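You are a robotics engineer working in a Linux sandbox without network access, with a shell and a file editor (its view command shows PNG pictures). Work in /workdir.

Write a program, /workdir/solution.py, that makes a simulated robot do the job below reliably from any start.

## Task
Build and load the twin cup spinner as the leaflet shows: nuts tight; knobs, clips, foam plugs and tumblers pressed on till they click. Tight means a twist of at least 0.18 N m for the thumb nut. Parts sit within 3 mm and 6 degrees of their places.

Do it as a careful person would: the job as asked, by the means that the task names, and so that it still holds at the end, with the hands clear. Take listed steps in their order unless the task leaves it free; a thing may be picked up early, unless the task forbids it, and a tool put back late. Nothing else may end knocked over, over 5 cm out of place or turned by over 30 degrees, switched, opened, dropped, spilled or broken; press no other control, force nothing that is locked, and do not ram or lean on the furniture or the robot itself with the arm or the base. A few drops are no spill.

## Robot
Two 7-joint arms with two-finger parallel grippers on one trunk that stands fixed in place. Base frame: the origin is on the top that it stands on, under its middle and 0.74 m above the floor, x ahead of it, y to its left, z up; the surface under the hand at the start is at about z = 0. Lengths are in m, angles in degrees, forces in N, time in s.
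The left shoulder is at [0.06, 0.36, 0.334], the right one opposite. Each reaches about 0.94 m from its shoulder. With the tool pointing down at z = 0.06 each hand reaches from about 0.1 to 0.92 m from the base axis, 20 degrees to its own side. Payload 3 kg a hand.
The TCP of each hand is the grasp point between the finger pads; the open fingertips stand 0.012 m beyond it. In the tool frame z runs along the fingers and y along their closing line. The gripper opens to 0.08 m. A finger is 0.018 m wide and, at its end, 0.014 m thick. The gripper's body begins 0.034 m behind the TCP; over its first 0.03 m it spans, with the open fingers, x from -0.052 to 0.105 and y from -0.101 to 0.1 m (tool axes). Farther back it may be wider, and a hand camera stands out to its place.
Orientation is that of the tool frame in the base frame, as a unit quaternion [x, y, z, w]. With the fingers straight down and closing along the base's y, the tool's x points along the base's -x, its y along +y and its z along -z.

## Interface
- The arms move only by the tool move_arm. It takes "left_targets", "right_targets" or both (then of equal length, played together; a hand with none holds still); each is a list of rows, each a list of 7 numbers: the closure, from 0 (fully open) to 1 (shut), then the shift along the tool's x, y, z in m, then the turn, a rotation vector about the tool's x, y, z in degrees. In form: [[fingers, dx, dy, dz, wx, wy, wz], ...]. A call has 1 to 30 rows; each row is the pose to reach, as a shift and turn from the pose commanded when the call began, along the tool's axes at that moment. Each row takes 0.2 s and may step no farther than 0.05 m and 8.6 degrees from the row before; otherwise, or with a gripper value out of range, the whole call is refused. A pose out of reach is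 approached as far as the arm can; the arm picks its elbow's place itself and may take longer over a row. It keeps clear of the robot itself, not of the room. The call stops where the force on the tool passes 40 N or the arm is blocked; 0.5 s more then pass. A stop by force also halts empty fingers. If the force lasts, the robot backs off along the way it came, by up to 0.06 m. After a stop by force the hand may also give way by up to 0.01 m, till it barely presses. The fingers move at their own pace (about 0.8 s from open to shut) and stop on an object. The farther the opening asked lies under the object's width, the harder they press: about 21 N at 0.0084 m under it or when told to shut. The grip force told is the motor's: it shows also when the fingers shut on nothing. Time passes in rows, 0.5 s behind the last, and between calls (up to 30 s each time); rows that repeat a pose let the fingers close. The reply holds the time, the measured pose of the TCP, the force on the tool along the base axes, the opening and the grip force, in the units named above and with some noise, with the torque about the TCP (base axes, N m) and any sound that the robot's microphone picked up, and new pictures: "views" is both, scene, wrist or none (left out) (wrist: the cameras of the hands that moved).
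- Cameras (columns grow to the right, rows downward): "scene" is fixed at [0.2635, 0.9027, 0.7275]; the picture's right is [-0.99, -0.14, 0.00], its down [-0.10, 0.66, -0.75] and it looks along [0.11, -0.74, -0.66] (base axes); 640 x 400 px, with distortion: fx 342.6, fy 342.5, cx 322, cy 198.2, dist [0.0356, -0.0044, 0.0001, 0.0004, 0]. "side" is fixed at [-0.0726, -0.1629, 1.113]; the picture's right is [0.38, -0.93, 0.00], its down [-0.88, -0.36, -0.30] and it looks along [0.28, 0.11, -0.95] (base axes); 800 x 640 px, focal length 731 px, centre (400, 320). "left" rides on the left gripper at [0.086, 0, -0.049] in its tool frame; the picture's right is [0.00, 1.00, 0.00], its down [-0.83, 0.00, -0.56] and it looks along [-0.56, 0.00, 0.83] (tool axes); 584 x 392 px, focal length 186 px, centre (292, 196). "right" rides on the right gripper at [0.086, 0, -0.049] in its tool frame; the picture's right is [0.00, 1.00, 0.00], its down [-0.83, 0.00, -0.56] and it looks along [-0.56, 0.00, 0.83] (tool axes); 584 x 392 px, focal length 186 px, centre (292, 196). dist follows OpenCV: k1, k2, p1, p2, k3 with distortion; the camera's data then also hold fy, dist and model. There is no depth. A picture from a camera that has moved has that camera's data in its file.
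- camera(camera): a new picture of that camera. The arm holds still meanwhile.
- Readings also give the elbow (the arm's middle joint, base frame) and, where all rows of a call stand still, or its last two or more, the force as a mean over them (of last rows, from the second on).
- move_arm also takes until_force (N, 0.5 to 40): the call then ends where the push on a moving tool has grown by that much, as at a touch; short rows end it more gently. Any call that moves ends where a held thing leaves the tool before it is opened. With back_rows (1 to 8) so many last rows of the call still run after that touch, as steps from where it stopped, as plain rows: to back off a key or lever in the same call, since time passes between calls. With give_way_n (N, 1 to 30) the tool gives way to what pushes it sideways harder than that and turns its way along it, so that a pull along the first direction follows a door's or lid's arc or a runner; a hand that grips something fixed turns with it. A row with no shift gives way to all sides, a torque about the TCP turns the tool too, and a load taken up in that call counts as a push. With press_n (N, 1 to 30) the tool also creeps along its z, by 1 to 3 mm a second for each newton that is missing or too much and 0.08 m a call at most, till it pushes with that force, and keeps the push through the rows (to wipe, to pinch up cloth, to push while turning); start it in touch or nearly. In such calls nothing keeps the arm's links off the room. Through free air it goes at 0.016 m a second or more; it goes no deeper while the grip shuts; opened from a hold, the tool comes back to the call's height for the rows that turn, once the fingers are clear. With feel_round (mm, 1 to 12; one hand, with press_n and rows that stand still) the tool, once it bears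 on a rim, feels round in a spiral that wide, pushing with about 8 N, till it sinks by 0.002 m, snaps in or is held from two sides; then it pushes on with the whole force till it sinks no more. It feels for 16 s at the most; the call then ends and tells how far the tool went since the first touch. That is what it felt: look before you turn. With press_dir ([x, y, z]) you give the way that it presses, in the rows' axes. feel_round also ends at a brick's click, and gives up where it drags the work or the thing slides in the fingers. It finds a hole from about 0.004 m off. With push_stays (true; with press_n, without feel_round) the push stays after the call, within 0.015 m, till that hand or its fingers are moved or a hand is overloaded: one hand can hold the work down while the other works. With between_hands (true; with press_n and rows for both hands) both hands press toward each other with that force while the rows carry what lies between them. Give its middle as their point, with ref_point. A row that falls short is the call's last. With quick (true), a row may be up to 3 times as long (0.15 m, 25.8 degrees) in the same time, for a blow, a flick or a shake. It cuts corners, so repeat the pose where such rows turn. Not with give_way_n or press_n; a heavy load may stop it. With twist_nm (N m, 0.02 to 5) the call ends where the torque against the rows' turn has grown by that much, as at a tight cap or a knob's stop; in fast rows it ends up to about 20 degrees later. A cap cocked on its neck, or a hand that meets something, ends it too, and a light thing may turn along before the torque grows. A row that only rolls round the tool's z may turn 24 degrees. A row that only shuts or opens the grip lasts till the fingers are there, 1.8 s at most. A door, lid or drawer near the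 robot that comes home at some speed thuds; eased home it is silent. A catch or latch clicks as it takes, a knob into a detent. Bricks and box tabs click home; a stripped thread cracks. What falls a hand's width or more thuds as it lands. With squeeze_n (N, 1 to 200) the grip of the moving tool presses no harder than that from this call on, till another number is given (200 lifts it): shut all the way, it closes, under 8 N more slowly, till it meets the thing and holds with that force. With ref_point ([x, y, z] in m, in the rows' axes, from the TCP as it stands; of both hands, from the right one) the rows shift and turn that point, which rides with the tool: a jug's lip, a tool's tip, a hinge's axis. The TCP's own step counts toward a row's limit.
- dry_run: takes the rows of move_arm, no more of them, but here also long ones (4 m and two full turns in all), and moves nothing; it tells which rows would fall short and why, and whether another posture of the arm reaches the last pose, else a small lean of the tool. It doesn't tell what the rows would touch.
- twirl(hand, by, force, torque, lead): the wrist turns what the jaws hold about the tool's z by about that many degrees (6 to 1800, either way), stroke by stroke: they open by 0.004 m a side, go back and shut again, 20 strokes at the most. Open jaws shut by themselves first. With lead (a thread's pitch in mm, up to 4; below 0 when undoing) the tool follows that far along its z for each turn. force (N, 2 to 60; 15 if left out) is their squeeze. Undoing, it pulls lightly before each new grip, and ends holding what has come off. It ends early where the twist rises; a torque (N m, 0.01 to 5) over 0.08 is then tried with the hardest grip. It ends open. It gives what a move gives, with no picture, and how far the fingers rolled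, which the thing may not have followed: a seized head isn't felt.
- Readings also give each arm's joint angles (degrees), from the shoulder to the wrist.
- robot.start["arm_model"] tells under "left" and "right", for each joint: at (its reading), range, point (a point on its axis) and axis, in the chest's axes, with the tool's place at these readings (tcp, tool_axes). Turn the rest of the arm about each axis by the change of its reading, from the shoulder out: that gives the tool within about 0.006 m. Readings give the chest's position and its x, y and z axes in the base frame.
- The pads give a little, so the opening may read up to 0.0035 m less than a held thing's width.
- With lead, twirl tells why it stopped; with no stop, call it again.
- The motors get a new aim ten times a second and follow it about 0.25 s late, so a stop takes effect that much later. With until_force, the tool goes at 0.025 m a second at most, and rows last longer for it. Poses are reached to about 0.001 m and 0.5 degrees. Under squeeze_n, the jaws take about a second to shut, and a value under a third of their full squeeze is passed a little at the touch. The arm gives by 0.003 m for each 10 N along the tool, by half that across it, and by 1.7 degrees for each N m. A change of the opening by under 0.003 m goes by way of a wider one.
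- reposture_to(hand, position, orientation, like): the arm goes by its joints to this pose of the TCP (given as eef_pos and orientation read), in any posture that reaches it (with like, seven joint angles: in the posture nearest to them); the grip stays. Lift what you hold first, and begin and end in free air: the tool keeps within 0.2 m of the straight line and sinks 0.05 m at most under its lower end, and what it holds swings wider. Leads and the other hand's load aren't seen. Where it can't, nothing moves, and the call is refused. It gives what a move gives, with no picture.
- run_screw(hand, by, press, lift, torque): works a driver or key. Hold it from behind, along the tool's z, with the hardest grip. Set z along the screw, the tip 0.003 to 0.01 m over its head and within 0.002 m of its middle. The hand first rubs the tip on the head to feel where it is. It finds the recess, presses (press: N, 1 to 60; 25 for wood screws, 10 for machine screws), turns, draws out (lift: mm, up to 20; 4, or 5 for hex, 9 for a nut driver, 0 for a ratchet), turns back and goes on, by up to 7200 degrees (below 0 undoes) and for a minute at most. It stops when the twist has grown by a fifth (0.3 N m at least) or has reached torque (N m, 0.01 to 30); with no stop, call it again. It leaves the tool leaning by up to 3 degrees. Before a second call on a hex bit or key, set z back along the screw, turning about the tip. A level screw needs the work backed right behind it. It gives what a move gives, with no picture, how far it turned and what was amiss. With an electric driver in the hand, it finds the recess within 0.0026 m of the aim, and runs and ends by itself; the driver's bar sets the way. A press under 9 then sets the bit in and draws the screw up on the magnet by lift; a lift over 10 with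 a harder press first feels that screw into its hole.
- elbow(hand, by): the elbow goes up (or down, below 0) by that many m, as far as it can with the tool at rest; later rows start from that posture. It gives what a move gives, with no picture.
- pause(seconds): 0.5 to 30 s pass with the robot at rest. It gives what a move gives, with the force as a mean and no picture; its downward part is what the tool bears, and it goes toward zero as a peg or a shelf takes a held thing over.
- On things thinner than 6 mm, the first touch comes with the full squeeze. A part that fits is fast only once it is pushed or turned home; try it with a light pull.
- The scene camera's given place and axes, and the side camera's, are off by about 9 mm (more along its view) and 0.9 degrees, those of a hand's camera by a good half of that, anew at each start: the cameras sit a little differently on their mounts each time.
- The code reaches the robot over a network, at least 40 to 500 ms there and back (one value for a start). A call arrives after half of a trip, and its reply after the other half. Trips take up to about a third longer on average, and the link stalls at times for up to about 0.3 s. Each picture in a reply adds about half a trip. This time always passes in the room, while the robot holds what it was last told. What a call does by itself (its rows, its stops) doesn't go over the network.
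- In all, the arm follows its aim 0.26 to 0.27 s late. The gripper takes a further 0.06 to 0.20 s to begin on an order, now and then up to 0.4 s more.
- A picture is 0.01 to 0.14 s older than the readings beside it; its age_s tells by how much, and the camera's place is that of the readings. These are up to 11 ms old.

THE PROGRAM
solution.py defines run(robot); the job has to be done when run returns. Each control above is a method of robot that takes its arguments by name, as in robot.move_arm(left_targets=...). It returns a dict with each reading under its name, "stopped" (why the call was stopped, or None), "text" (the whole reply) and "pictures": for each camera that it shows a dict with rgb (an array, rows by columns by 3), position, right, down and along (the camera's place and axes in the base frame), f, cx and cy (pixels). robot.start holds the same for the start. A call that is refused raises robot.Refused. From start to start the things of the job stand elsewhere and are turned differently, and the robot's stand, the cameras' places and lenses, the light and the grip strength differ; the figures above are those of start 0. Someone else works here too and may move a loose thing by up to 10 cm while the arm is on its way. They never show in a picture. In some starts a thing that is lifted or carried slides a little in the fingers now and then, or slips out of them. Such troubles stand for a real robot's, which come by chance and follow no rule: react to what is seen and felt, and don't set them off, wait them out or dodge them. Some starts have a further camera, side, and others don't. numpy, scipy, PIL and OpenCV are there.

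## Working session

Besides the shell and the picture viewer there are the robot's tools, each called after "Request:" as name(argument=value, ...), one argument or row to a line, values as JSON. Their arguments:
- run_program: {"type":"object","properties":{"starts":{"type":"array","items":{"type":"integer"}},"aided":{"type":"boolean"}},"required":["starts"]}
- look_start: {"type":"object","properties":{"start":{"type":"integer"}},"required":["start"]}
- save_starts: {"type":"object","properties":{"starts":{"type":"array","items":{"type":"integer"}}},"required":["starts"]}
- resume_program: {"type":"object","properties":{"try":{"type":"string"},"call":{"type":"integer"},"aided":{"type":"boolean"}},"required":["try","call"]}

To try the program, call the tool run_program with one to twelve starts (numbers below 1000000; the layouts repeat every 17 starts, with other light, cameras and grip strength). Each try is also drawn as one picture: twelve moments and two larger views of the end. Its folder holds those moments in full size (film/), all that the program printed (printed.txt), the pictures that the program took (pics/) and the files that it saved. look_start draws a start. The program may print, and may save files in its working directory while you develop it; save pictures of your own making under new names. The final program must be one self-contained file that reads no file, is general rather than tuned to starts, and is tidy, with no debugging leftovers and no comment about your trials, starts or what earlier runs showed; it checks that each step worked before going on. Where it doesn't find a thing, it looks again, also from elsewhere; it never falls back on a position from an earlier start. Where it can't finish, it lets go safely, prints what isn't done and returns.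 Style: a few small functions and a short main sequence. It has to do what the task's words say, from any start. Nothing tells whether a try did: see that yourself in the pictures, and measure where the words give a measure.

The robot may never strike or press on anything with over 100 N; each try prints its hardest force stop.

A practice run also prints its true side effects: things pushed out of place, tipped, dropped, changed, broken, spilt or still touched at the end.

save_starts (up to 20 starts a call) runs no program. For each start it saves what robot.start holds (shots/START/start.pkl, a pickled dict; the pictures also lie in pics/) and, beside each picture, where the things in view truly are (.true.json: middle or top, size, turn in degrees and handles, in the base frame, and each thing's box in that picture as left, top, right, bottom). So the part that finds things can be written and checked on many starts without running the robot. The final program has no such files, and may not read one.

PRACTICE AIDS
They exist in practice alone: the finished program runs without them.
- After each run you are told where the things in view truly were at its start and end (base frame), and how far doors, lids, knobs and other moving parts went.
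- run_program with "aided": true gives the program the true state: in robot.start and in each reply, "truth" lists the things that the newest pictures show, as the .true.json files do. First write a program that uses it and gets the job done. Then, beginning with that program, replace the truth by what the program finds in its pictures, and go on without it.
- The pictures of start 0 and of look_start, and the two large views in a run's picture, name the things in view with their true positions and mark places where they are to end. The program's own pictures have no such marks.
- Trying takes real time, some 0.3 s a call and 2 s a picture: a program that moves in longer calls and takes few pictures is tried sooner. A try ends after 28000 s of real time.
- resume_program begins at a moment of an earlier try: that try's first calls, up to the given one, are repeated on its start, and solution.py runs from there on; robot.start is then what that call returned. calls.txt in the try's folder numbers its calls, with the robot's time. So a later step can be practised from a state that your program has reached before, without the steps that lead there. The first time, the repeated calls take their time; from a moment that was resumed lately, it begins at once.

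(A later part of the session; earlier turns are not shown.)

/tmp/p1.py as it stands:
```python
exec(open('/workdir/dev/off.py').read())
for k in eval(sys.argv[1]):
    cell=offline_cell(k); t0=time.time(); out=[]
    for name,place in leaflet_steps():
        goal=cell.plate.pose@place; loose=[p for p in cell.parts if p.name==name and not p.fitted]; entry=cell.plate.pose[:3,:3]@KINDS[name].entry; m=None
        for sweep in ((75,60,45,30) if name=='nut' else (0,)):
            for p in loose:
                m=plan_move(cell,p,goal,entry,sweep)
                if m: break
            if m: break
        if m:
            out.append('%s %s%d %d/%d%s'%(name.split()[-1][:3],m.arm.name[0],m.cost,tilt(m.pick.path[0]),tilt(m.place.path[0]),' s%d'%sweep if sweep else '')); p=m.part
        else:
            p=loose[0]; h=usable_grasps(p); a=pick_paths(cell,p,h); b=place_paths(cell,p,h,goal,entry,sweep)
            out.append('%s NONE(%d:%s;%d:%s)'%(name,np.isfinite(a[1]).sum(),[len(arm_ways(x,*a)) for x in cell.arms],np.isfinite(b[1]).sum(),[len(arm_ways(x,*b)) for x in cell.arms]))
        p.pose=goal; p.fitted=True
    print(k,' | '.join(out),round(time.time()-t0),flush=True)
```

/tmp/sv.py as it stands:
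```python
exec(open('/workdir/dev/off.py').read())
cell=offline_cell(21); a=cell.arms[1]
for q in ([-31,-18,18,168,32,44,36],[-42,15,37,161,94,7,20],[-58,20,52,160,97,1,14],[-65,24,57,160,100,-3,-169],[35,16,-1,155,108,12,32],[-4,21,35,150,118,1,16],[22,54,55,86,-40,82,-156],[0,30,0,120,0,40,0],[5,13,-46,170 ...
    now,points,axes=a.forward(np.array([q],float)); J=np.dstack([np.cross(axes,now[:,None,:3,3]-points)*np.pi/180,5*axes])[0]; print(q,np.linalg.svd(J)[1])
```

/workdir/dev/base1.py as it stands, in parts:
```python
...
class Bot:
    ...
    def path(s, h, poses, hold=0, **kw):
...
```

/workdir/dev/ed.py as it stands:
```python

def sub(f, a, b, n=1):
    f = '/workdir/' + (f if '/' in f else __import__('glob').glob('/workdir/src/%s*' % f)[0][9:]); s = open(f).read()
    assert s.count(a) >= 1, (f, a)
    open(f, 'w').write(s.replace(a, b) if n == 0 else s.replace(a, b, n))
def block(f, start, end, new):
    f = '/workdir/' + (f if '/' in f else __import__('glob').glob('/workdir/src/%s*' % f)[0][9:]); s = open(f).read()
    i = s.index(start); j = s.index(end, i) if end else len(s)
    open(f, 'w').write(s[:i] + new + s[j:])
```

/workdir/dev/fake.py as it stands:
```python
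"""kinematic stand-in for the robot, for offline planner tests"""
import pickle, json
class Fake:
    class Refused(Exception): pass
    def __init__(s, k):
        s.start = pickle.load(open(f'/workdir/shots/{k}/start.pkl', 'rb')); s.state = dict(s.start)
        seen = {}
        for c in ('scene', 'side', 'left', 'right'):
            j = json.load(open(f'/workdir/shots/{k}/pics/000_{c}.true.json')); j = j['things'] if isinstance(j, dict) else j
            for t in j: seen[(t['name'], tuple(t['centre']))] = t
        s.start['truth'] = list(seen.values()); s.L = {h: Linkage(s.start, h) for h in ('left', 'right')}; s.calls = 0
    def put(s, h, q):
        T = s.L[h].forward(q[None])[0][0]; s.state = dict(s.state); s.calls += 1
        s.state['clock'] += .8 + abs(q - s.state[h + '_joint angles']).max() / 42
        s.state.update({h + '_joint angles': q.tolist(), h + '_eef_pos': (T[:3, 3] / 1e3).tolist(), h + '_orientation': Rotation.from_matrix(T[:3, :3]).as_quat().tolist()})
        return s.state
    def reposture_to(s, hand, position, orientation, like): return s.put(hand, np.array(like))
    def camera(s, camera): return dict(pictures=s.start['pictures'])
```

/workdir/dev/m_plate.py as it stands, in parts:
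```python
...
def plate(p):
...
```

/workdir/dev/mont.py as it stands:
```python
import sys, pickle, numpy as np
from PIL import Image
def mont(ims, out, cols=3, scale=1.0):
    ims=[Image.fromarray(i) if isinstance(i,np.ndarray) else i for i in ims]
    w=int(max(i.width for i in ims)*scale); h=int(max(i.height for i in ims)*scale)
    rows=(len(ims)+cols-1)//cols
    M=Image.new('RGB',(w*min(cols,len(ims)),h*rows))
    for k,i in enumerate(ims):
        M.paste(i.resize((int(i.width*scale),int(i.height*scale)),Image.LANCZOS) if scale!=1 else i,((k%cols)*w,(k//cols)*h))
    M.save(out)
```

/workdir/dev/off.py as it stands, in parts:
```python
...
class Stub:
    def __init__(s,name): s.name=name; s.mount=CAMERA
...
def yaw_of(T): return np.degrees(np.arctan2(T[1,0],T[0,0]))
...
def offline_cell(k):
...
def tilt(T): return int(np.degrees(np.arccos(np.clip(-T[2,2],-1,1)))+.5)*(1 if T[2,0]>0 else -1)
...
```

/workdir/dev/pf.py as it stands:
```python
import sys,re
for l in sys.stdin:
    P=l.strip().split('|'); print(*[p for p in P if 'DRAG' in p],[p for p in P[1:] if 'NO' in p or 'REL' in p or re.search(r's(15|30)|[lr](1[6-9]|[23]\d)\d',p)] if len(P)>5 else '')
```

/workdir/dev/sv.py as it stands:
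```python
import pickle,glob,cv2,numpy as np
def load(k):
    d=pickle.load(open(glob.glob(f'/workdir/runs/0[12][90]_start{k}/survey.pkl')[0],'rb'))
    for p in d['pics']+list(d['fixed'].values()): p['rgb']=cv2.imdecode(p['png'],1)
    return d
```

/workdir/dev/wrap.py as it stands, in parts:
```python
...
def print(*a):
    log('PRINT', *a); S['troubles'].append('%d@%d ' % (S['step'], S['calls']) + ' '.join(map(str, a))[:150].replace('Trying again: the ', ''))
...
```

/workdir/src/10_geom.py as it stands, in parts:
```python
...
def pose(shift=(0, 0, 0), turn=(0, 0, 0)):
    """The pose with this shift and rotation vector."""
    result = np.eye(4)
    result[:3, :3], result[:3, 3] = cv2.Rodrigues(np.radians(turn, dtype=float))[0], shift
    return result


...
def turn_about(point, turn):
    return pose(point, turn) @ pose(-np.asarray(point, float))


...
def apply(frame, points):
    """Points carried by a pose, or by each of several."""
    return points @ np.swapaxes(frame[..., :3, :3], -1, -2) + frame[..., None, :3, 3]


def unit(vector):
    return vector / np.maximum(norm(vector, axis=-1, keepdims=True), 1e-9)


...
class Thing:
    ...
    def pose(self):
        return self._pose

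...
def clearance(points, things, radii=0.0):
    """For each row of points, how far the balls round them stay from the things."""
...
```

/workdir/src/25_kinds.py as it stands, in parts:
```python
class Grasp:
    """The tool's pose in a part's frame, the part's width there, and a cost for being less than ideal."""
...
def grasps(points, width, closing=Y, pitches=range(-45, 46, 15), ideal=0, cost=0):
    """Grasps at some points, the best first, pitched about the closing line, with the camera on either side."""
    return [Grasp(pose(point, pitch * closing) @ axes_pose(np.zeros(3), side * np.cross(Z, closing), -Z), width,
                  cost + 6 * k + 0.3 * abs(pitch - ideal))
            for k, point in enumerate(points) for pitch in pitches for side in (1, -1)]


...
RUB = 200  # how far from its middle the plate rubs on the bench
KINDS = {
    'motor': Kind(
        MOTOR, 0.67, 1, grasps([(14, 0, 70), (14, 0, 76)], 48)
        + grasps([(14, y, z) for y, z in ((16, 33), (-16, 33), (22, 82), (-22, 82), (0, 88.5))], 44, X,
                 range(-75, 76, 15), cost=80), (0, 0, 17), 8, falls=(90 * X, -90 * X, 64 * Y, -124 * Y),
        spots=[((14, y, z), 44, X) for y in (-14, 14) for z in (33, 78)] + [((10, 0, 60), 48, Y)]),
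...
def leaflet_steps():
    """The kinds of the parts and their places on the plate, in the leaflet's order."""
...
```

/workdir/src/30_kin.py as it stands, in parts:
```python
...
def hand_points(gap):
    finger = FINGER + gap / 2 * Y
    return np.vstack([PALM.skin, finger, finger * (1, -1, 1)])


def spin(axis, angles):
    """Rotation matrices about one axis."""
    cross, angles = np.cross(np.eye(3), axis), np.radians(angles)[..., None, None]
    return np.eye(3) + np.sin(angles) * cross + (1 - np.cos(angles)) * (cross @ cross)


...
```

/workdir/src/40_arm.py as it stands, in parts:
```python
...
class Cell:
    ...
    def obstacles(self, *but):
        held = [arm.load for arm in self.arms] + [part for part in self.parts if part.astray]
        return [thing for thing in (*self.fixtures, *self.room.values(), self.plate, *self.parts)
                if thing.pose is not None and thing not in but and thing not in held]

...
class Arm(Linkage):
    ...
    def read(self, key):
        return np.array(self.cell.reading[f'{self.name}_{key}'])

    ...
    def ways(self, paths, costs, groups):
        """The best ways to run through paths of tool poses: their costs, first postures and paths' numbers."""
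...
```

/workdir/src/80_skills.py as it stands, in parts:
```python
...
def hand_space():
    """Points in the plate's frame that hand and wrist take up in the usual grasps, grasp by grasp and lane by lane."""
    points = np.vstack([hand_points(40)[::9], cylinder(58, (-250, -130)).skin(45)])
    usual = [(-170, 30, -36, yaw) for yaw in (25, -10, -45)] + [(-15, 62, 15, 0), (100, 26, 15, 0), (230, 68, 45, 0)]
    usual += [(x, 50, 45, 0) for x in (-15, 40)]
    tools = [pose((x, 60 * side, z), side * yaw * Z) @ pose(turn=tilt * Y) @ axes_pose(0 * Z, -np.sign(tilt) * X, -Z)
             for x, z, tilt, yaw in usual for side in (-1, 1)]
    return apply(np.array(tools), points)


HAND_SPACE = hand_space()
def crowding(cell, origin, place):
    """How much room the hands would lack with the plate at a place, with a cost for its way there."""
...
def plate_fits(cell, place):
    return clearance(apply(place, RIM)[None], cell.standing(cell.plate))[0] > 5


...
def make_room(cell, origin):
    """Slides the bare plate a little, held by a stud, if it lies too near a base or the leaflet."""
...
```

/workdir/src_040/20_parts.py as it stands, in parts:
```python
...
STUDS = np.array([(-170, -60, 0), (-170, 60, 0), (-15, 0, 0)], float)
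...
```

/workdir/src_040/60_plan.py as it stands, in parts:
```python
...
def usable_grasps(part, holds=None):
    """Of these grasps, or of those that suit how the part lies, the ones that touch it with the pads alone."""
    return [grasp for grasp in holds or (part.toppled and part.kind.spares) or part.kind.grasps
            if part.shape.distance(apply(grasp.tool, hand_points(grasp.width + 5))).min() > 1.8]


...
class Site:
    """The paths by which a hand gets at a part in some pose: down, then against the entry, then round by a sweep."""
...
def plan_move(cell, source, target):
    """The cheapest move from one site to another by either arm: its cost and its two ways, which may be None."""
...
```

```bash
cd /workdir && python - <<'E'
exec(open('dev/ed.py').read())
block('25',"        holds += [Grasp(pose(turn=roll * X)","        super().__init__(shape, 0.52","")
E
grep -h "drag\|found\|take pink plug\|mount pink plug\|take black\|mount black\|set_down" runs/040_start71/log.txt | cut -c1-200; cat > /tmp/t3.py <<'E'
exec(open('/workdir/dev/off.py').read())
cell=offline_cell(20); P0=cell.plate.pose.copy(); origin=P0
orig=[p.pose for p in cell.parts]
for dx,dy,yaw in [(0,0,0),(-24,3,0)]:
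    cell.plate.pose=pose((dx,dy,0))@P0@pose(turn=yaw*Z)
    for p,o in zip(cell.parts,orig): p.pose,p.place=o,None
    for name,place in leaflet_steps():
        goal=cell.plate.pose@place; entry=cell.plate.pose[:3,:3]@KINDS[name].entry
        p=[p for p in cell.parts if p.name==name and p.place is None][0]
        if name in('pink plug','black tumbler'):
          for s in Site(cell,p,usable_grasps(p),p.pose),Site(cell,p,usable_grasps(p),goal,entry):
            for a in cell.arms:
                W=sorted(s.ways(a),key=lambda w:w.cost)[:3]
                print(dx,dy,name,a.name,len(s.open),[(int(w.cost),tilt(w.path[0]),int(w.grasp.tool[2,3])) for w in W])
        p.pose=goal; p.place=place
E
OMP_NUM_THREADS=1 python /tmp/t3.py
```

```text
51 86 drag plate right cost 1 tilt 0 gap 22 width 6 at [-170.   60.   22.] [-14.6 -1.0 0.0/3.2]
56 121   plate [-0.2 0.1 0.0/-0.0] fit [-0.4 0.2 0.3/-0.1] found 0.82 true[-0.3 -0.2 0.0]
69 144   found [ 358.6 -203.9   10. ] [ -0.   -0.  -94.5] true[-0.6 -0.1 0.0]
81 169   plate [-0.0 0.2 0.0/0.0] fit [-0.1 0.3 0.4/0.1] found 0.84 true[-0.5 -0.3 0.0]
83 172   plate [-0.1 0.0 0.0/0.0] fit [-0.2 0.0 0.1/0.0] found 0.82 true[-0.5 -0.3 0.0]
85 174   plate [-0.1 0.1 0.0/-0.0] fit [-0.3 0.1 0.3/-0.0] found 0.79 true[-0.3 -0.4 0.0]
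94 187   plate [-0.0 -0.1 0.0/-0.0] fit [-0.0 -0.3 0.2/-0.1] found 0.78 true[-0.3 -0.2 0.0]
108 212   plate [0.1 -0.3 0.0/0.0] fit [0.2 -0.5 -0.3/0.0] found 0.66 true[-0.4 0.0 0.0]
110 216   plate [0.1 -0.0 0.0/0.0] fit [0.2 -0.0 -0.2/0.1] found 0.57 true[-0.5 0.0 0.0]
112 218   plate [0.3 0.1 0.0/0.0] fit [0.6 0.1 -0.3/0.1] found 0.55 true[-0.8 -0.0 0.0]
121 232   plate [-0.2 0.0 0.0/-0.1] fit [-0.3 0.1 0.0/-0.1] found 0.71 true[-0.7 -0.1 0.0]
133 250   plate [-0.3 -0.0 0.0/-0.1] fit [-0.5 -0.1 -0.3/-0.2] found 0.67 true[-0.4 -0.1 0.0]
135 254   plate [-0.0 0.2 0.0/0.0] fit [-0.1 0.3 0.3/0.1] found 0.59 true[-0.4 -0.2 0.0]
137 256   plate [0.1 0.1 0.0/-0.0] fit [0.2 0.1 0.6/-0.1] found 0.53 true[-0.5 -0.3 0.0]
147 271   plate [-0.2 -0.1 0.0/-0.0] fit [-0.3 -0.3 -0.2/-0.1] found 0.66 true[-0.3 -0.1 0.0]
163 306   plate [0.2 0.2 0.0/0.0] fit [0.4 0.3 -0.1/0.1] found 0.68 true[-0.5 -0.3 0.0]
165 310   plate [0.0 0.0 0.0/0.0] fit [0.1 0.1 0.5/0.0] found 0.61 true[-0.6 -0.3 0.0]
167 313   plate [0.0 0.0 0.0/0.0] fit [0.1 0.0 0.3/0.0] found 0.61 true[-0.6 -0.4 0.0]
176 326   plate [0.2 -0.1 0.0/0.0] fit [0.3 -0.2 -0.1/0.0] found 0.69 true[0.2 -0.2 0.0]
180 332   plate [-0.2 0.2 0.0/0.1] fit [-0.5 0.5 -0.0/0.1] found 0.67 true[0.5 -0.5 0.0]
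[0.0 24.3 F3][0.0 24.3 F1][0.0 24.4 F2][0.0 24.5 F5][0.0 24.6 F4][0.0 24.6 F5][0.0 24.7 F3][0.0 24.3 F3][0.0 24.5 F2][0.0 24.7 F2][0.0 25.2 F2][0.0 25.3 F3]210 423   plate [0.0 0.2 0.0/0.0] fit [0.0 0
[0.0 25.4 F1][0.0 25.3 F2][0.0 25.1 F0][0.0 25.1 F2][0.0 25.3 F3][0.0 25.1 F2][0.0 25.1 F2][0.0 24.8 F3][0.0 24.5 F3][0.0 24.5 F3][0.0 24.4 F2][0.0 24.2 F3]240 514   plate [-0.2 0.1 0.0/0.0] fit [-0.4
273 588   plate [-0.4 0.1 0.0/0.1] fit [-0.8 0.3 0.1/0.2] found 0.68 true[-0.9 0.1 0.0]
275 592   plate [-0.1 0.1 0.0/0.1] fit [-0.2 0.2 0.7/0.1] found 0.62 true[-0.8 0.0 0.0]
277 596   plate [-0.1 -0.0 0.0/-0.1] fit [-0.2 -0.1 -0.1/-0.2] found 0.49 true[-0.7 0.1 0.0]
286 609   plate [0.1 0.0 0.0/0.0] fit [0.2 0.0 0.3/0.1] found 0.69 true[0.2 0.1 0.0]
290 616   plate [-0.2 0.1 0.0/0.0] fit [-0.4 0.1 0.1/0.0] found 0.68 true[0.4 0.0 0.0]
[0.0 24.5 F1][0.0 24.2 F2][0.0 24.2 F2][0.0 24.6 F1][0.0 24.5 F3][0.0 24.2 F5][0.0 24.3 F4][0.0 24.1 F6][0.0 24.1 F3][0.0 24.3 F3][0.0 24.0 F5][0.0 24.0 F1]321 710   plate [-0.2 -0.1 0.0/0.1] fit [-0.
[0.0 24.2 F2][0.0 24.0 F6][0.0 24.5 F2][0.0 23.8 F5][0.0 24.0 F4][0.0 24.3 F1][0.0 24.8 F1][0.0 24.5 F1][0.0 24.2 F4][0.0 24.4 F2][0.0 24.4 F4][0.0 24.3 F3]351 801   plate [-0.2 -0.1 0.0/0.1] fit [-0.
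382 875   plate [0.1 -0.3 0.0/0.1] fit [0.2 -0.5 0.5/0.3] found 0.69 true[-0.2 -0.5 0.0]
384 880   plate [-0.1 -0.1 0.0/-0.1] fit [-0.2 -0.2 0.7/-0.2] found 0.67 true[-0.1 -0.4 0.0]
386 882   plate [-0.0 -0.1 0.0/-0.0] fit [-0.1 -0.2 0.5/-0.0] found 0.65 true[-0.1 -0.3 0.0]
396 898   plate [-0.1 -0.1 0.0/0.1] fit [-0.1 -0.1 0.4/0.2] found 0.69 true[-0.1 -0.3 0.0]
404 919   plate [-0.2 -0.1 0.0/0.1] fit [-0.3 -0.3 -0.4/0.2] found 0.67 true[0.1 -0.1 0.0]
[0.0 24.7 F1][0.0 25.1 F2][0.0 25.2 F1][0.0 25.3 F2][0.0 24.6 F3][0.0 24.3 F3][0.0 24.8 F2][0.0 24.8 F3][0.0 25.5 F2][0.0 24.6 F2][0.0 24.7 F1][0.0 25.3 F2]434 990   plate [-0.1 0.0 0.0/0.0] fit [-0.1
[0.0 25.0 F3][0.0 24.5 F2][0.0 24.5 F2][0.0 25.0 F1][0.0 25.1 F1][0.0 24.9 F2][0.0 24.1 F2][0.0 24.7 F2][0.0 25.2 F2][0.0 25.3 F2][0.0 24.4 F2][0.0 24.7 F3]464 1062   plate [-0.1 0.1 0.0/0.0] fit [-0.
[0.0 25.2 F2][0.0 25.2 F3][0.0 24.6 F0][0.0 24.8 F3][0.0 25.0 F3][0.0 25.0 F2][0.0 25.1 F3][0.0 24.1 F5][0.0 24.8 F4][0.0 24.9 F3][0.0 25.3 F1][0.0 24.9 F1]494 1134   plate [-0.2 -0.1 0.0/-0.0] fit [-
[0.0 24.2 F1][0.0 25.3 F2][0.0 25.1 F2][0.0 24.8 F2][0.0 24.5 F1][0.0 24.8 F2][0.0 25.2 F2][0.0 24.8 F1][0.0 24.5 F4][0.0 24.7 F1][0.0 24.7 F1][0.0 25.0 F1]524 1206   plate [0.0 -0.1 0.0/0.0] fit [0.0
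553 1261   plate [-0.1 0.1 0.0/-0.0] fit [-0.2 0.2 0.4/-0.0] found 0.70 true[-0.4 -0.3 0.0]
555 1264   plate [0.0 0.1 0.0/0.0] fit [0.0 0.3 0.6/0.0] found 0.66 true[-0.4 -0.4 0.0]
557 1266   plate [0.0 0.1 0.0/-0.0] fit [0.0 0.2 0.2/-0.1] found 0.64 true[-0.4 -0.5 0.0]
567 1280   plate [0.0 -0.2 0.0/0.0] fit [0.0 -0.3 -0.0/0.0] found 0.68 true[-0.4 -0.3 0.0]
582 1310   plate [0.4 -0.1 0.0/-0.0] fit [0.7 -0.3 0.1/-0.0] found 0.69 true[-0.8 -0.2 0.0]
584 1313   plate [-0.1 -0.0 0.0/0.0] fit [-0.2 -0.0 0.3/0.1] found 0.68 true[-0.7 -0.2 0.0]
586 1316   plate [0.0 0.2 0.0/-0.0] fit [0.0 0.3 0.2/-0.0] found 0.65 true[-0.7 -0.3 0.0]
596 1330   plate [-0.0 -0.1 0.0/0.0] fit [-0.0 -0.3 0.4/0.1] found 0.71 true[-0.7 -0.2 0.0]
610 1356   plate [-0.3 0.2 0.0/-0.0] fit [-0.5 0.3 0.3/-0.0] found 0.72 true[-0.5 -0.3 0.0]
612 1360   plate [-0.2 0.2 0.0/-0.0] fit [-0.3 0.4 0.4/-0.1] found 0.75 true[-0.3 -0.5 0.0]
614 1362   plate [0.0 0.2 0.0/-0.0] fit [0.1 0.4 0.6/-0.0] found 0.71 true[-0.3 -0.8 0.0]
624 1377   plate [0.1 0.1 0.0/0.0] fit [0.1 0.1 0.2/0.0] found 0.75 true[-0.4 -0.8 0.0]
640 1403   plate [0.1 -0.4 0.0/0.0] fit [0.1 -0.7 0.0/0.0] found 0.64 true[-0.4 -0.4 0.0]
642 1407   plate [0.1 -0.1 0.0/-0.0] fit [0.2 -0.2 0.3/-0.0] found 0.58 true[-0.5 -0.3 0.0]
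644 1410   plate [0.1 0.1 0.0/-0.0] fit [0.1 0.2 0.2/-0.0] found 0.58 true[-0.6 -0.4 0.0]
653 1423   plate [-0.2 -0.1 0.0/-0.0] fit [-0.5 -0.2 0.2/-0.0] found 0.63 true[-0.4 -0.3 0.0]
667 1452   plate [0.1 0.3 0.0/0.0] fit [0.2 0.6 -0.2/0.1] found 0.74 true[-0.4 -0.6 0.0]
669 1458   plate [-0.0 0.2 0.0/0.0] fit [-0.0 0.3 0.6/0.0] found 0.72 true[-0.4 -0.7 0.0]
671 1460   plate [-0.2 0.0 0.0/0.0] fit [-0.3 0.1 0.9/0.1] found 0.77 true[-0.3 -0.8 0.0]
681 1474   plate [0.1 0.4 0.0/0.0] fit [0.3 0.7 0.6/0.1] found 0.72 true[-0.4 -1.2 0.0]
691 1498 set_down tray right cost 25 tilt 45 gap 61 width 54 at [-25.    0.   20.5] [180.  60.  -0.]
723 1559   plate [0.1 -0.1 0.0/-0.1] fit [0.3 -0.1 0.2/-0.3] found 0.71 true[-0.6 -1.1 0.0]
725 1565   plate [0.1 -0.3 0.0/0.0] fit [0.2 -0.5 0.3/0.1] found 0.66 true[-0.6 -0.8 0.0]
727 1568   plate [0.0 -0.2 0.0/0.0] fit [0.0 -0.4 0.5/0.0] found 0.67 true[-0.7 -0.6 0.0]
745 1589   plate [-0.1 0.2 0.0/0.0] fit [-0.3 0.4 0.0/0.1] found 0.71 true[-0.5 -0.8 0.0]
762 1620   plate [-0.1 0.2 0.0/0.0] fit [-0.3 0.3 0.0/0.1] found 0.73 true[-0.4 -1.0 0.0]
764 1625   plate [-0.1 0.1 0.0/0.1] fit [-0.2 0.2 0.2/0.1] found 0.66 true[-0.3 -1.1 0.0]
766 1628   plate [0.0 0.1 0.0/-0.0] fit [0.0 0.2 -0.1/-0.0] found 0.64 true[-0.3 -1.2 0.0]
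782 1662   plate [0.1 -0.3 0.0/-0.0] fit [0.1 -0.5 0.3/-0.1] found 0.74 true[-0.4 -0.9 0.0]
791 1682 set_down pink arm right cost 154 tilt 31 gap 37 width 30 at [14.5  0.   4. ] [ 186.8 -131.5   14.8]
818 1733   plate [0.3 -0.0 0.0/-0.1] fit [0.5 -0.1 -0.7/-0.1] found 0.57 true[-0.6 -0.9 0.0]
820 1740   plate [-0.1 -0.2 0.0/0.1] fit [-0.2 -0.3 0.3/0.3] found 0.57 true[-0.5 -0.7 0.0]
822 1743   plate [0.0 0.0 0.0/0.1] fit [0.0 0.1 0.1/0.2] found 0.52 true[-0.5 -0.8 0.0]
847 1784   plate [0.1 0.1 0.0/-0.1] fit [0.2 0.3 -0.1/-0.2] found 0.62 true[-0.7 -0.9 0.0]
862 1810   found [499.6  47.1  26.5] [  0.    0.  -76.1] true[0.4 -0.1 0.5]
874 1843   plate [-0.2 -0.1 0.0/-0.1] fit [-0.4 -0.2 -0.1/-0.2] found 0.67 true[-0.4 -0.8 0.0]
876 1846   plate [-0.1 0.1 0.0/0.0] fit [-0.3 0.2 -0.0/0.0] found 0.65 true[-0.3 -0.9 0.0]
878 1849   plate [-0.0 0.1 0.0/0.0] fit [-0.1 0.1 0.5/0.0] found 0.64 true[-0.3 -0.9 0.0]
887 1868   plate [-0.0 -0.1 0.0/-0.1] fit [-0.0 -0.2 -0.2/-0.1] found 0.66 true[-0.2 -0.8 0.0]
893 1878   plate [-0.2 -0.1 0.0/-0.0] fit [-0.4 -0.2 -0.2/-0.0] found 0.69 true[-0.1 -0.7 0.0]
906 1902   plate [0.1 -0.4 0.0/-0.0] fit [0.3 -0.9 -0.6/-0.1] found 0.63 true[-0.2 -0.3 0.0]
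908 1906   plate [0.1 -0.1 0.0/-0.0] fit [0.2 -0.2 -0.4/-0.0] found 0.62 true[-0.3 -0.2 0.0]
910 1909   plate [0.2 -0.0 0.0/-0.1] fit [0.3 -0.1 -0.5/-0.1] found 0.58 true[-0.5 -0.1 0.0]
921 1928   plate [0.1 -0.2 0.0/0.0] fit [0.1 -0.3 -0.2/0.1] found 0.64 true[-0.5 0.0 0.0]
927 1936   plate [0.1 0.0 0.0/-0.0] fit [0.2 0.0 -0.4/-0.0] found 0.68 true[-0.6 0.0 0.0]
941 1965   plate [-0.0 0.5 0.0/0.0] fit [-0.0 1.1 -0.3/0.1] found 0.71 true[-0.6 -0.5 0.0]
943 1970   plate [-0.0 -0.1 0.0/0.0] fit [-0.1 -0.2 -0.1/0.1] found 0.71 true[-0.6 -0.4 0.0]
945 1973   plate [0.0 0.4 0.0/0.0] fit [0.1 0.8 0.1/0.1] found 0.73 true[-0.6 -0.8 0.0]
959 1999   plate [-0.1 0.3 0.0/0.0] fit [-0.2 0.6 -0.4/0.0] found 0.72 true[-0.5 -1.1 0.0]
959 1999 take pink plug right cost 5 tilt -30 gap 62 width 46 at [  0.   0. 112.]
968 2017 mount pink plug right cost 114 tilt 61 gap 53 width 46 at [  0.   0. 112.]
971 2026   plate [0.1 -0.8 0.0/-0.1] fit [0.3 -1.5 -0.3/-0.2] found 0.73 true[-0.7 -0.3 0.0]
973 2030   plate [0.1 -0.1 0.0/-0.0] fit [0.2 -0.2 -0.4/-0.0] found 0.72 true[-0.8 -0.2 0.0]
975 2033   plate [0.1 0.0 0.0/-0.0] fit [0.2 0.0 -0.5/-0.1] found 0.73 true[-0.9 -0.3 0.0]
991 2062   plate [-0.1 -0.1 0.0/0.0] fit [-0.1 -0.1 -0.9/0.0] found 0.74 true[-0.8 -0.2 0.0]
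1002 2084   plate [-0.4 4.9 0.0/0.1] fit [-0.4 4.9 -0.6/0.1] found 0.70 true[-0.4 -5.1 0.0]
1007 2092   plate [0.1 -0.3 0.0/-0.0] fit [0.3 -0.5 -0.6/-0.0] found 0.73 true[-0.5 -4.9 0.0]
1010 2100 set_down white tumbler right cost 5 tilt 75 gap 61 width 54 at [ -0.    0.  101.1] [ 390. -480.    0.]
1033 2147   plate [0.1 -0.2 0.0/0.2] fit [0.2 -0.3 0.1/0.3] found 0.66 true[-0.6 -4.7 0.0]
1035 2151   plate [-0.4 -3.5 0.0/0.2] fit [-0.4 -3.5 0.2/0.2] found 0.57 true[-0.2 -1.2 0.0]
1037 2154   plate [-0.1 -0.2 0.0/-0.2] fit [-0.3 -0.3 -0.4/-0.5] found 0.54 true[-0.1 -1.0 0.0]
1052 2190   plate [0.5 -0.1 0.0/-0.2] fit [1.1 -0.3 -0.1/-0.4] found 0.65 true[-0.6 -0.9 0.0]
1052 2190 take black tumbler right cost 12 tilt -30 gap 69 width 53 at [  0.   0. 116.]
1062 2203 mount black tumbler right cost 113 tilt 61 gap 60 width 53 at [  0.   0. 116.]
1065 2207   plate [0.1 -0.2 0.0/-0.1] fit [0.2 -0.4 -0.8/-0.1] found 0.72 true[-0.7 -0.7 0.0]
1067 2212   plate [0.2 0.0 0.0/0.0] fit [0.3 0.0 -0.5/0.0] found 0.69 true[-0.9 -0.7 0.0]
1069 2215   plate [0.0 0.0 0.0/0.1] fit [0.0 0.1 -0.2/0.1] found 0.62 true[-0.9 -0.7 0.0]
1081 2248   plate [-0.1 -0.3 0.0/-0.1] fit [-0.1 -0.7 -0.4/-0.1] found 0.72 true[-0.8 -0.4 0.0]
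0 0 pink plug left 17 []
0 0 pink plug right 17 [(-1, 45, 98), (0, 45, 112), (0, 45, 98)]
0 0 pink plug left 19 []
0 0 pink plug right 19 [(155, 15, 98), (158, 15, 98), (166, 15, 81)]
0 0 black tumbler left 14 []
0 0 black tumbler right 14 [(-2, 90, 85), (-1, 90, 85), (-1, 75, 102)]
0 0 black tumbler left 15 []
0 0 black tumbler right 15 [(118, 61, 116), (128, 61, 116), (129, 61, 116)]
-24 3 pink plug left 17 []
-24 3 pink plug right 17 [(-1, 45, 98), (0, 45, 112), (0, 45, 98)]
-24 3 pink plug left 1 []
-24 3 pink plug right 1 []
-24 3 black tumbler left 14 []
-24 3 black tumbler right 14 [(-2, 90, 85), (-1, 90, 85), (-1, 75, 102)]
-24 3 black tumbler left 1 []
-24 3 black tumbler right 1 []
```

```bash
cd /workdir && cat > /tmp/t3.py <<'E'
exec(open('/workdir/dev/off.py').read())
cell=offline_cell(20); P0=cell.plate.pose.copy(); origin=P0
places = [origin @ pose((dx, dy, 0), yaw * Z) for dx, dy, yaw in itertools.product(range(-45, 46, 15), range(-60, 61, 12), range(-12, 13, 3))]
ok=[p for p in places if plate_fits(cell,p)]; ok.sort(key=lambda p:crowding(cell,origin,p))
print(crowding(cell,origin,origin))
for p in ok[:5]: print((p-P0)[:2,3],yaw_of(p)-yaw_of(P0),crowding(cell,origin,p))
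fixed = [thing for thing in cell.obstacles(cell.plate, *cell.parts) if thing.name != 'bench']
orig=[p.pose for p in cell.parts]
for dx,dy,yaw in [(0,0,0),(-14,-1,3),(-24,3,0),(-24,3,3),(-24,3,6)]:
    cell.plate.pose=pose((dx,dy,0))@P0@pose(turn=yaw*Z); print(dx,dy,yaw,clearance(apply(cell.plate.pose,HAND_SPACE),fixed).round())
    for p,o in zip(cell.parts,orig): p.pose,p.place=o,None
    for name,place in leaflet_steps():
        goal=cell.plate.pose@place; entry=cell.plate.pose[:3,:3]@KINDS[name].entry
        p=[p for p in cell.parts if p.name==name and p.place is None][0]
        if name in('black tumbler',):
            s=Site(cell,p,usable_grasps(p),goal,entry); print('  open',len(s.open),[int(w.cost) for w in s.ways(cell.arms[1])][:5])
            for k in range(len(s.paths)):
                if s.holds[s.groups[k]].tool[2,3]==116 and abs(s.paths[k,-1,2,1])<.05 and s.paths[k,-1,2,2]<0.05:
                    pts=apply(s.paths[k,1:],hand_points(60)).reshape(1,-1,3)
                    print('   ',tilt(s.paths[k,0]),s.paths[k,0,:3,2].round(1),sorted([(int(clearance(pts,[t])[0]),t.name) for t in cell.obstacles(p)])[:2]) if dx==-24 and yaw==0 else 0
        p.pose=goal; p.place=place
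E
OMP_NUM_THREADS=1 python /tmp/t3.py
```

```text
68.1180745703856
[-23.75   3.42] 2.999999999999986 11.44089100204841
[-14.02 -13.14] 2.999999999999986 12.03306156941826
[-11.88   1.71] 2.999999999999986 12.200502531396477
[-14.02 -13.14] 6.0 15.46112653465864
[-11.88   1.71] 6.0 17.051583875203292
0 0 0 [40. 24. 40. -4. 40.  3. 40. 38. 39. 31. 36. 40. 40. 23. 40. 28.]
  open 15 [129, 128, 138, 118, 161]
-14 -1 3 [40. 40. 40. 17. 40. 20. 40. 40. 30. 36. 40. 40. 40. 33. 33. 36.]
  open 15 [121, 117, 123, 127, 145]
-24 3 0 [40. 40. 40. 17. 40. 23. 40. 40. 19. 40. 15. 40. 40. 40. 25. 40.]
  open 1 []
    0 [-0. -0. -1.] [(-3, 'keep off'), (7, 'pink plug')]
    15 [ 0.   0.3 -1. ] [(-1, 'keep off'), (7, 'pink plug')]
    30 [ 0.1  0.5 -0.9] [(-3, 'keep off'), (7, 'pink plug')]
    45 [ 0.1  0.7 -0.7] [(-3, 'keep off'), (7, 'pink plug')]
    60 [ 0.1  0.9 -0.5] [(-2, 'keep off'), (7, 'pink plug')]
    -60 [ 0.1  0.9 -0.5] [(-7, 'bench'), (-2, 'keep off')]
    -45 [ 0.1  0.7 -0.7] [(-3, 'keep off'), (7, 'pink plug')]
    -30 [ 0.1  0.5 -0.9] [(-3, 'keep off'), (7, 'pink plug')]
    -15 [ 0.   0.3 -1. ] [(-1, 'keep off'), (7, 'pink plug')]
    0 [-0.  0. -1.] [(-3, 'keep off'), (7, 'pink plug')]
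-24 3 3 [40. 40. 40. 25. 40. 29. 40. 40. 22. 40. 31. 40. 40. 40. 25. 40.]
  open 15 [142, 143, 152, 137, 137]
-24 3 6 [40. 40. 40. 35. 40. 35. 40. 40. 25. 39. 40. 40. 40. 40. 27. 40.]
  open 15 [123, 120, 116, 173, 160]
```

```bash
cd /workdir && python - <<'E'
exec(open('dev/ed.py').read())
sub('80',"(230, 68, 45, 0)]","(255, 68, 55, 0)]")
E
(OMP_NUM_THREADS=1 python dev/p1.py "[17,18,19,20,21,22,23,24,25]" > /tmp/pa.txt &  OMP_NUM_THREADS=1 python dev/p1.py "[26,27,28,29,30,31,32,33]" > /tmp/pb.txt; wait); cat /tmp/pa.txt /tmp/pb.txt | python dev/pf.py
```

```text
0 65 DRAG [29. 39.] 0 ['mot l133 75/75 REL', 'nut l28 27/27 s30 l54 27', 'nut l78 54/54 s22 l163 36']
1 55 DRAG [ 68. -28.] -11 ['mot l120 75/75 REL']
2 59 DRAG [-14.  -2.] 3 ['nut r76 36/36 s15 r85 54', 'tra r60 15/15 REL', 'arm r21 15/14 REL', 'cli l5 -15/-15 REL', 'cli r173 45/45']
3 49 DRAG [-24.   3.] 0 ['tra r142 45/45 REL', 'arm r183 30/31 REL', 'plu NONE', 'tum NONE']
4 54 DRAG [-14.   0.] 3 ['nut l61 -18/-18 s15 r93 54', 'arm r80 0/-1 REL', 'cli l15 -30/-30 REL', 'cli r169 45/45']
5 61 DRAG [ 8. 16.] -5 ['sad l9 0/0 REL', 'arm r67 30/29 REL', 'cli r-2 0/0 REL', 'cli r160 45/45']
6 53 DRAG [ 57. -20.] -1 ['nut r40 36/36 s15 l38 27', 'tra r83 30/30 REL', 'arm r77 15/14 REL', 'cli r238 45/45']
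7 58 DRAG [ -4. -15.] 5 ['mot l133 75/75 REL', 'nut l69 54/54 s30 r75 -27']
8 59 DRAG [-14.  -0.] 3 ['nut l63 18/18 s30 l60 0', 'sad l66 45/45 REL', 'tra r42 30/30 REL', 'arm r24 15/14 REL']
9 46 DRAG [0. 0.] 0 ['nut r21 36/36 s30 l44 -27', 'arm r38 15/14 REL']
10 57 DRAG [12. -1.] 0 ['sad l0 0/0 REL', 'tra r51 15/15 REL', 'arm r16 15/14 REL', 'cli r191 45/45']
11 68 DRAG [-23.  -6.] 0 ['cli r34 0/0 REL', 'cli l-6 0/0 REL', 'plu r32 30/30 REL', 'tra r111 45/45 REL', 'arm r45 30/29 REL', 'arm r214 46/47']
12 60 DRAG [-24.   3.] 0 ['nut l55 -18/-18 s15 r97 54', 'tra r168 45/45', 'arm r18 15/14 REL', 'cli r28 30/30 REL', 'cli r168 45/45']
13 56 DRAG [24.  3.] 0 ['kno l39 0/0 REL', 'arm r43 15/14 REL', 'cli l8 -15/-15 REL', 'cli r171 45/45']
14 72 DRAG [21. 17.] 0 ['nut l45 54/48 REL', 'tra r69 15/15 REL', 'tra r9 15/15 REL', 'tra r121 30/30 REL', 'arm r32 15/14 REL', 'arm r35 15/14 REL']
15 63 DRAG [-12.  -2.] 0 ['nut r62 36/36 s45 r162 -18', 'sad r29 15/15 REL', 'arm r124 30/31 REL', 'cli r227 45/45']
16 56 DRAG [0. 0.] 0 ['plu r53 60/60 REL', 'plu r23 30/30 REL', 'tra r102 45/45 REL', 'arm r40 0/-1 REL']
```

```bash
cd /workdir && python - <<'E'
exec(open('dev/ed.py').read())
block('80',"def drags(cell","def drag_plate",'''def dragged(plate, stud, shift):
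    """Where the plate ends if a stud is drawn along so."""
    return plate.pose @ pose(shift) @ turn_about(stud, np.degrees(np.cross(stud, shift) / (RUB ** 2 + stud @ stud)))


def drags(cell, origin):
    """For each stud, the drag that gains the most room, if that is worth while: its cost, its way and its goal."""
    shifts = np.array(list(itertools.product(range(-36, 37, 6), range(-72, 73, 6), [0.0])))
    enough = crowding(cell, origin, cell.plate.pose) - 8
    for stud in STUDS if enough > 0 else ():
        goals = [dragged(cell.plate, stud, shift) for shift in shifts]
        lacks = np.array([crowding(cell, origin, goal) if plate_fits(cell, goal) else np.inf for goal in goals])
        for k in np.argsort(lacks)[:min((lacks < enough).sum(), 60):12]:
            holds = [grasp for yaw in (0, 45, 90, -45) for rise, pitches in ((22, (-15, 0, 15)), (25, (-30, 30)))
                     for grasp in grasps([stud + rise * Z], 6, spin(Z, yaw) @ unit(shifts[k]), pitches, cost=abs(yaw) / 3)]
            cost, way, _ = plan_move(cell, *(Site(cell, cell.plate, holds, place) for place in (cell.plate.pose, goals[k])))
            if way:
                yield lacks[k] + 0.1 * cost, way, goals[k]
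                break


''')
block('80',"    places = [origin @ pose((dx, dy, 0), yaw * Z)",None,'''    for _ in range(8):
        best = min(drags(cell, origin), key=lambda drag: drag[0], default=None)
        if not best:
            return
        drag_plate(cell, *best[1:])
''')
E
cat > /tmp/dr.py <<'E'
exec(open('/workdir/dev/off.py').read())
for k in eval(sys.argv[1]):
    cell=offline_cell(k); P0=cell.plate.pose; out=[]; t0=time.time()
    def drag_plate(cell,way,goal): cell.plate.pose=goal; out.append('%s s%d %s %d ->%d'%(way.arm.name[0],way.grasp.tool[0,3],(goal-P0)[:2,3].round(),round(yaw_of(goal)-yaw_of(P0)),crowding(cell,P0,goal)))
    make_room(cell,P0); print(k%17,'%ds'%(time.time()-t0),int(crowding(cell,P0,P0)),*out,sep=' | ',flush=True)
E
(OMP_NUM_THREADS=1 python /tmp/dr.py "range(17,26)" > /tmp/pa.txt &  OMP_NUM_THREADS=1 python /tmp/dr.py "range(26,34)" > /tmp/pb.txt; wait); cat /tmp/pa.txt /tmp/pb.txt
```

```text
0 | 14s | 453 | r s-15 [34. 32.] -1 ->83
1 | 19s | 1371 | r s-170 [ 57. -30.] -8 ->204 | r s-170 [ 77. -27.] -13 ->151
2 | 11s | 109 | l s-170 [-15.   4.] 3 ->18
3 | 12s | 68 | l s-15 [-24.   3.] 1 ->11
4 | 7s | 22 | l s-170 [-10.  -1.] 3 ->4
5 | 12s | 137 | l s-170 [11. 17.] -5 ->30
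6 | 9s | 1010 | l s-15 [ 63. -21.] -1 ->203
7 | 18s | 272 | r s-170 [-5. 33.] 6 ->62 | r s-170 [-1.  3.] 6 ->47
8 | 5s | 54 | l s-170 [-14.  -0.] 4 ->7
9 | 0s | 1
10 | 7s | 31 | r s-15 [18. -2.] 0 ->4
11 | 6s | 28 | l s-15 [-19.   2.] 0 ->6
12 | 12s | 108 | l s-170 [-21.   8.] 5 ->15
13 | 13s | 54 | l s-170 [14.  5.] -3 ->10
14 | 16s | 267 | l s-15 [22. 11.] -1 ->103
15 | 14s | 54 | r s-15 [-19.   3.] 0 ->20
16 | 0s | 7
```

```bash
cd /workdir && python - <<'E'
exec(open('dev/ed.py').read())
block('80',"    usual = [(-170, 30, -36, yaw)","    tools = [pose((x, 60 * side",'''    usual = [(-170, 30, -36, yaw) for yaw in (25, -10, -45)] + [(-15, 62, 15, 0), (100, 26, 15, 0)]
    usual += [(x, 50, 45, 0) for x in (-15, 40)] + [(x, 68, 55, 0) for x in (140, 200, 260)]
''')
E
(OMP_NUM_THREADS=1 python /tmp/dr.py "range(17,26)" > /tmp/pa.txt &  OMP_NUM_THREADS=1 python /tmp/dr.py "range(26,34)" > /tmp/pb.txt; wait); cat /tmp/pa.txt /tmp/pb.txt
(OMP_NUM_THREADS=1 python dev/p1.py "[17,18,19,20,21,22,23,24,25]" > /tmp/pa.txt &  OMP_NUM_THREADS=1 python dev/p1.py "[26,27,28,29,30,31,32,33]" > /tmp/pb.txt) > /dev/null 2>&1 &
```

```text
0 | 17s | 498 | r s-15 [34. 32.] -1 ->89 | r s-170 [37. 43.] 0 ->80
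1 | 21s | 1371 | r s-170 [ 57. -30.] -8 ->204 | r s-170 [ 77. -27.] -13 ->151
2 | 11s | 109 | l s-170 [-15.   4.] 3 ->18
3 | 12s | 68 | r s-170 [-15.  -1.] 3 ->10
4 | 6s | 22 | l s-170 [-10.  -1.] 3 ->4
5 | 26s | 179 | l s-170 [ 3. 27.] -5 ->47 | r s-170 [ 7. 12.] -6 ->30 | r s-15 [ 0. 17.] -6 ->21
6 | 9s | 1010 | l s-15 [ 63. -21.] -1 ->203
7 | 20s | 317 | r s-170 [-5. 33.] 6 ->66 | r s-170 [-1. -3.] 7 ->48
8 | 6s | 54 | l s-170 [-14.  -0.] 4 ->7
9 | 0s | 2
10 | 8s | 31 | r s-15 [18. -2.] 0 ->4
11 | 13s | 89 | l s-15 [-32.   5.] 1 ->19
12 | 11s | 108 | l s-170 [-21.   8.] 5 ->15
13 | 13s | 54 | l s-170 [14.  5.] -3 ->10
14 | 14s | 288 | l s-170 [ 26. -11.] -4 ->145
15 | 21s | 126 | r s-15 [-25.   8.] 1 ->30 | r s-170 [-15.  -5.] -3 ->16
16 | 7s | 22 | r s-15 [-11.  -7.] 0 ->3
```

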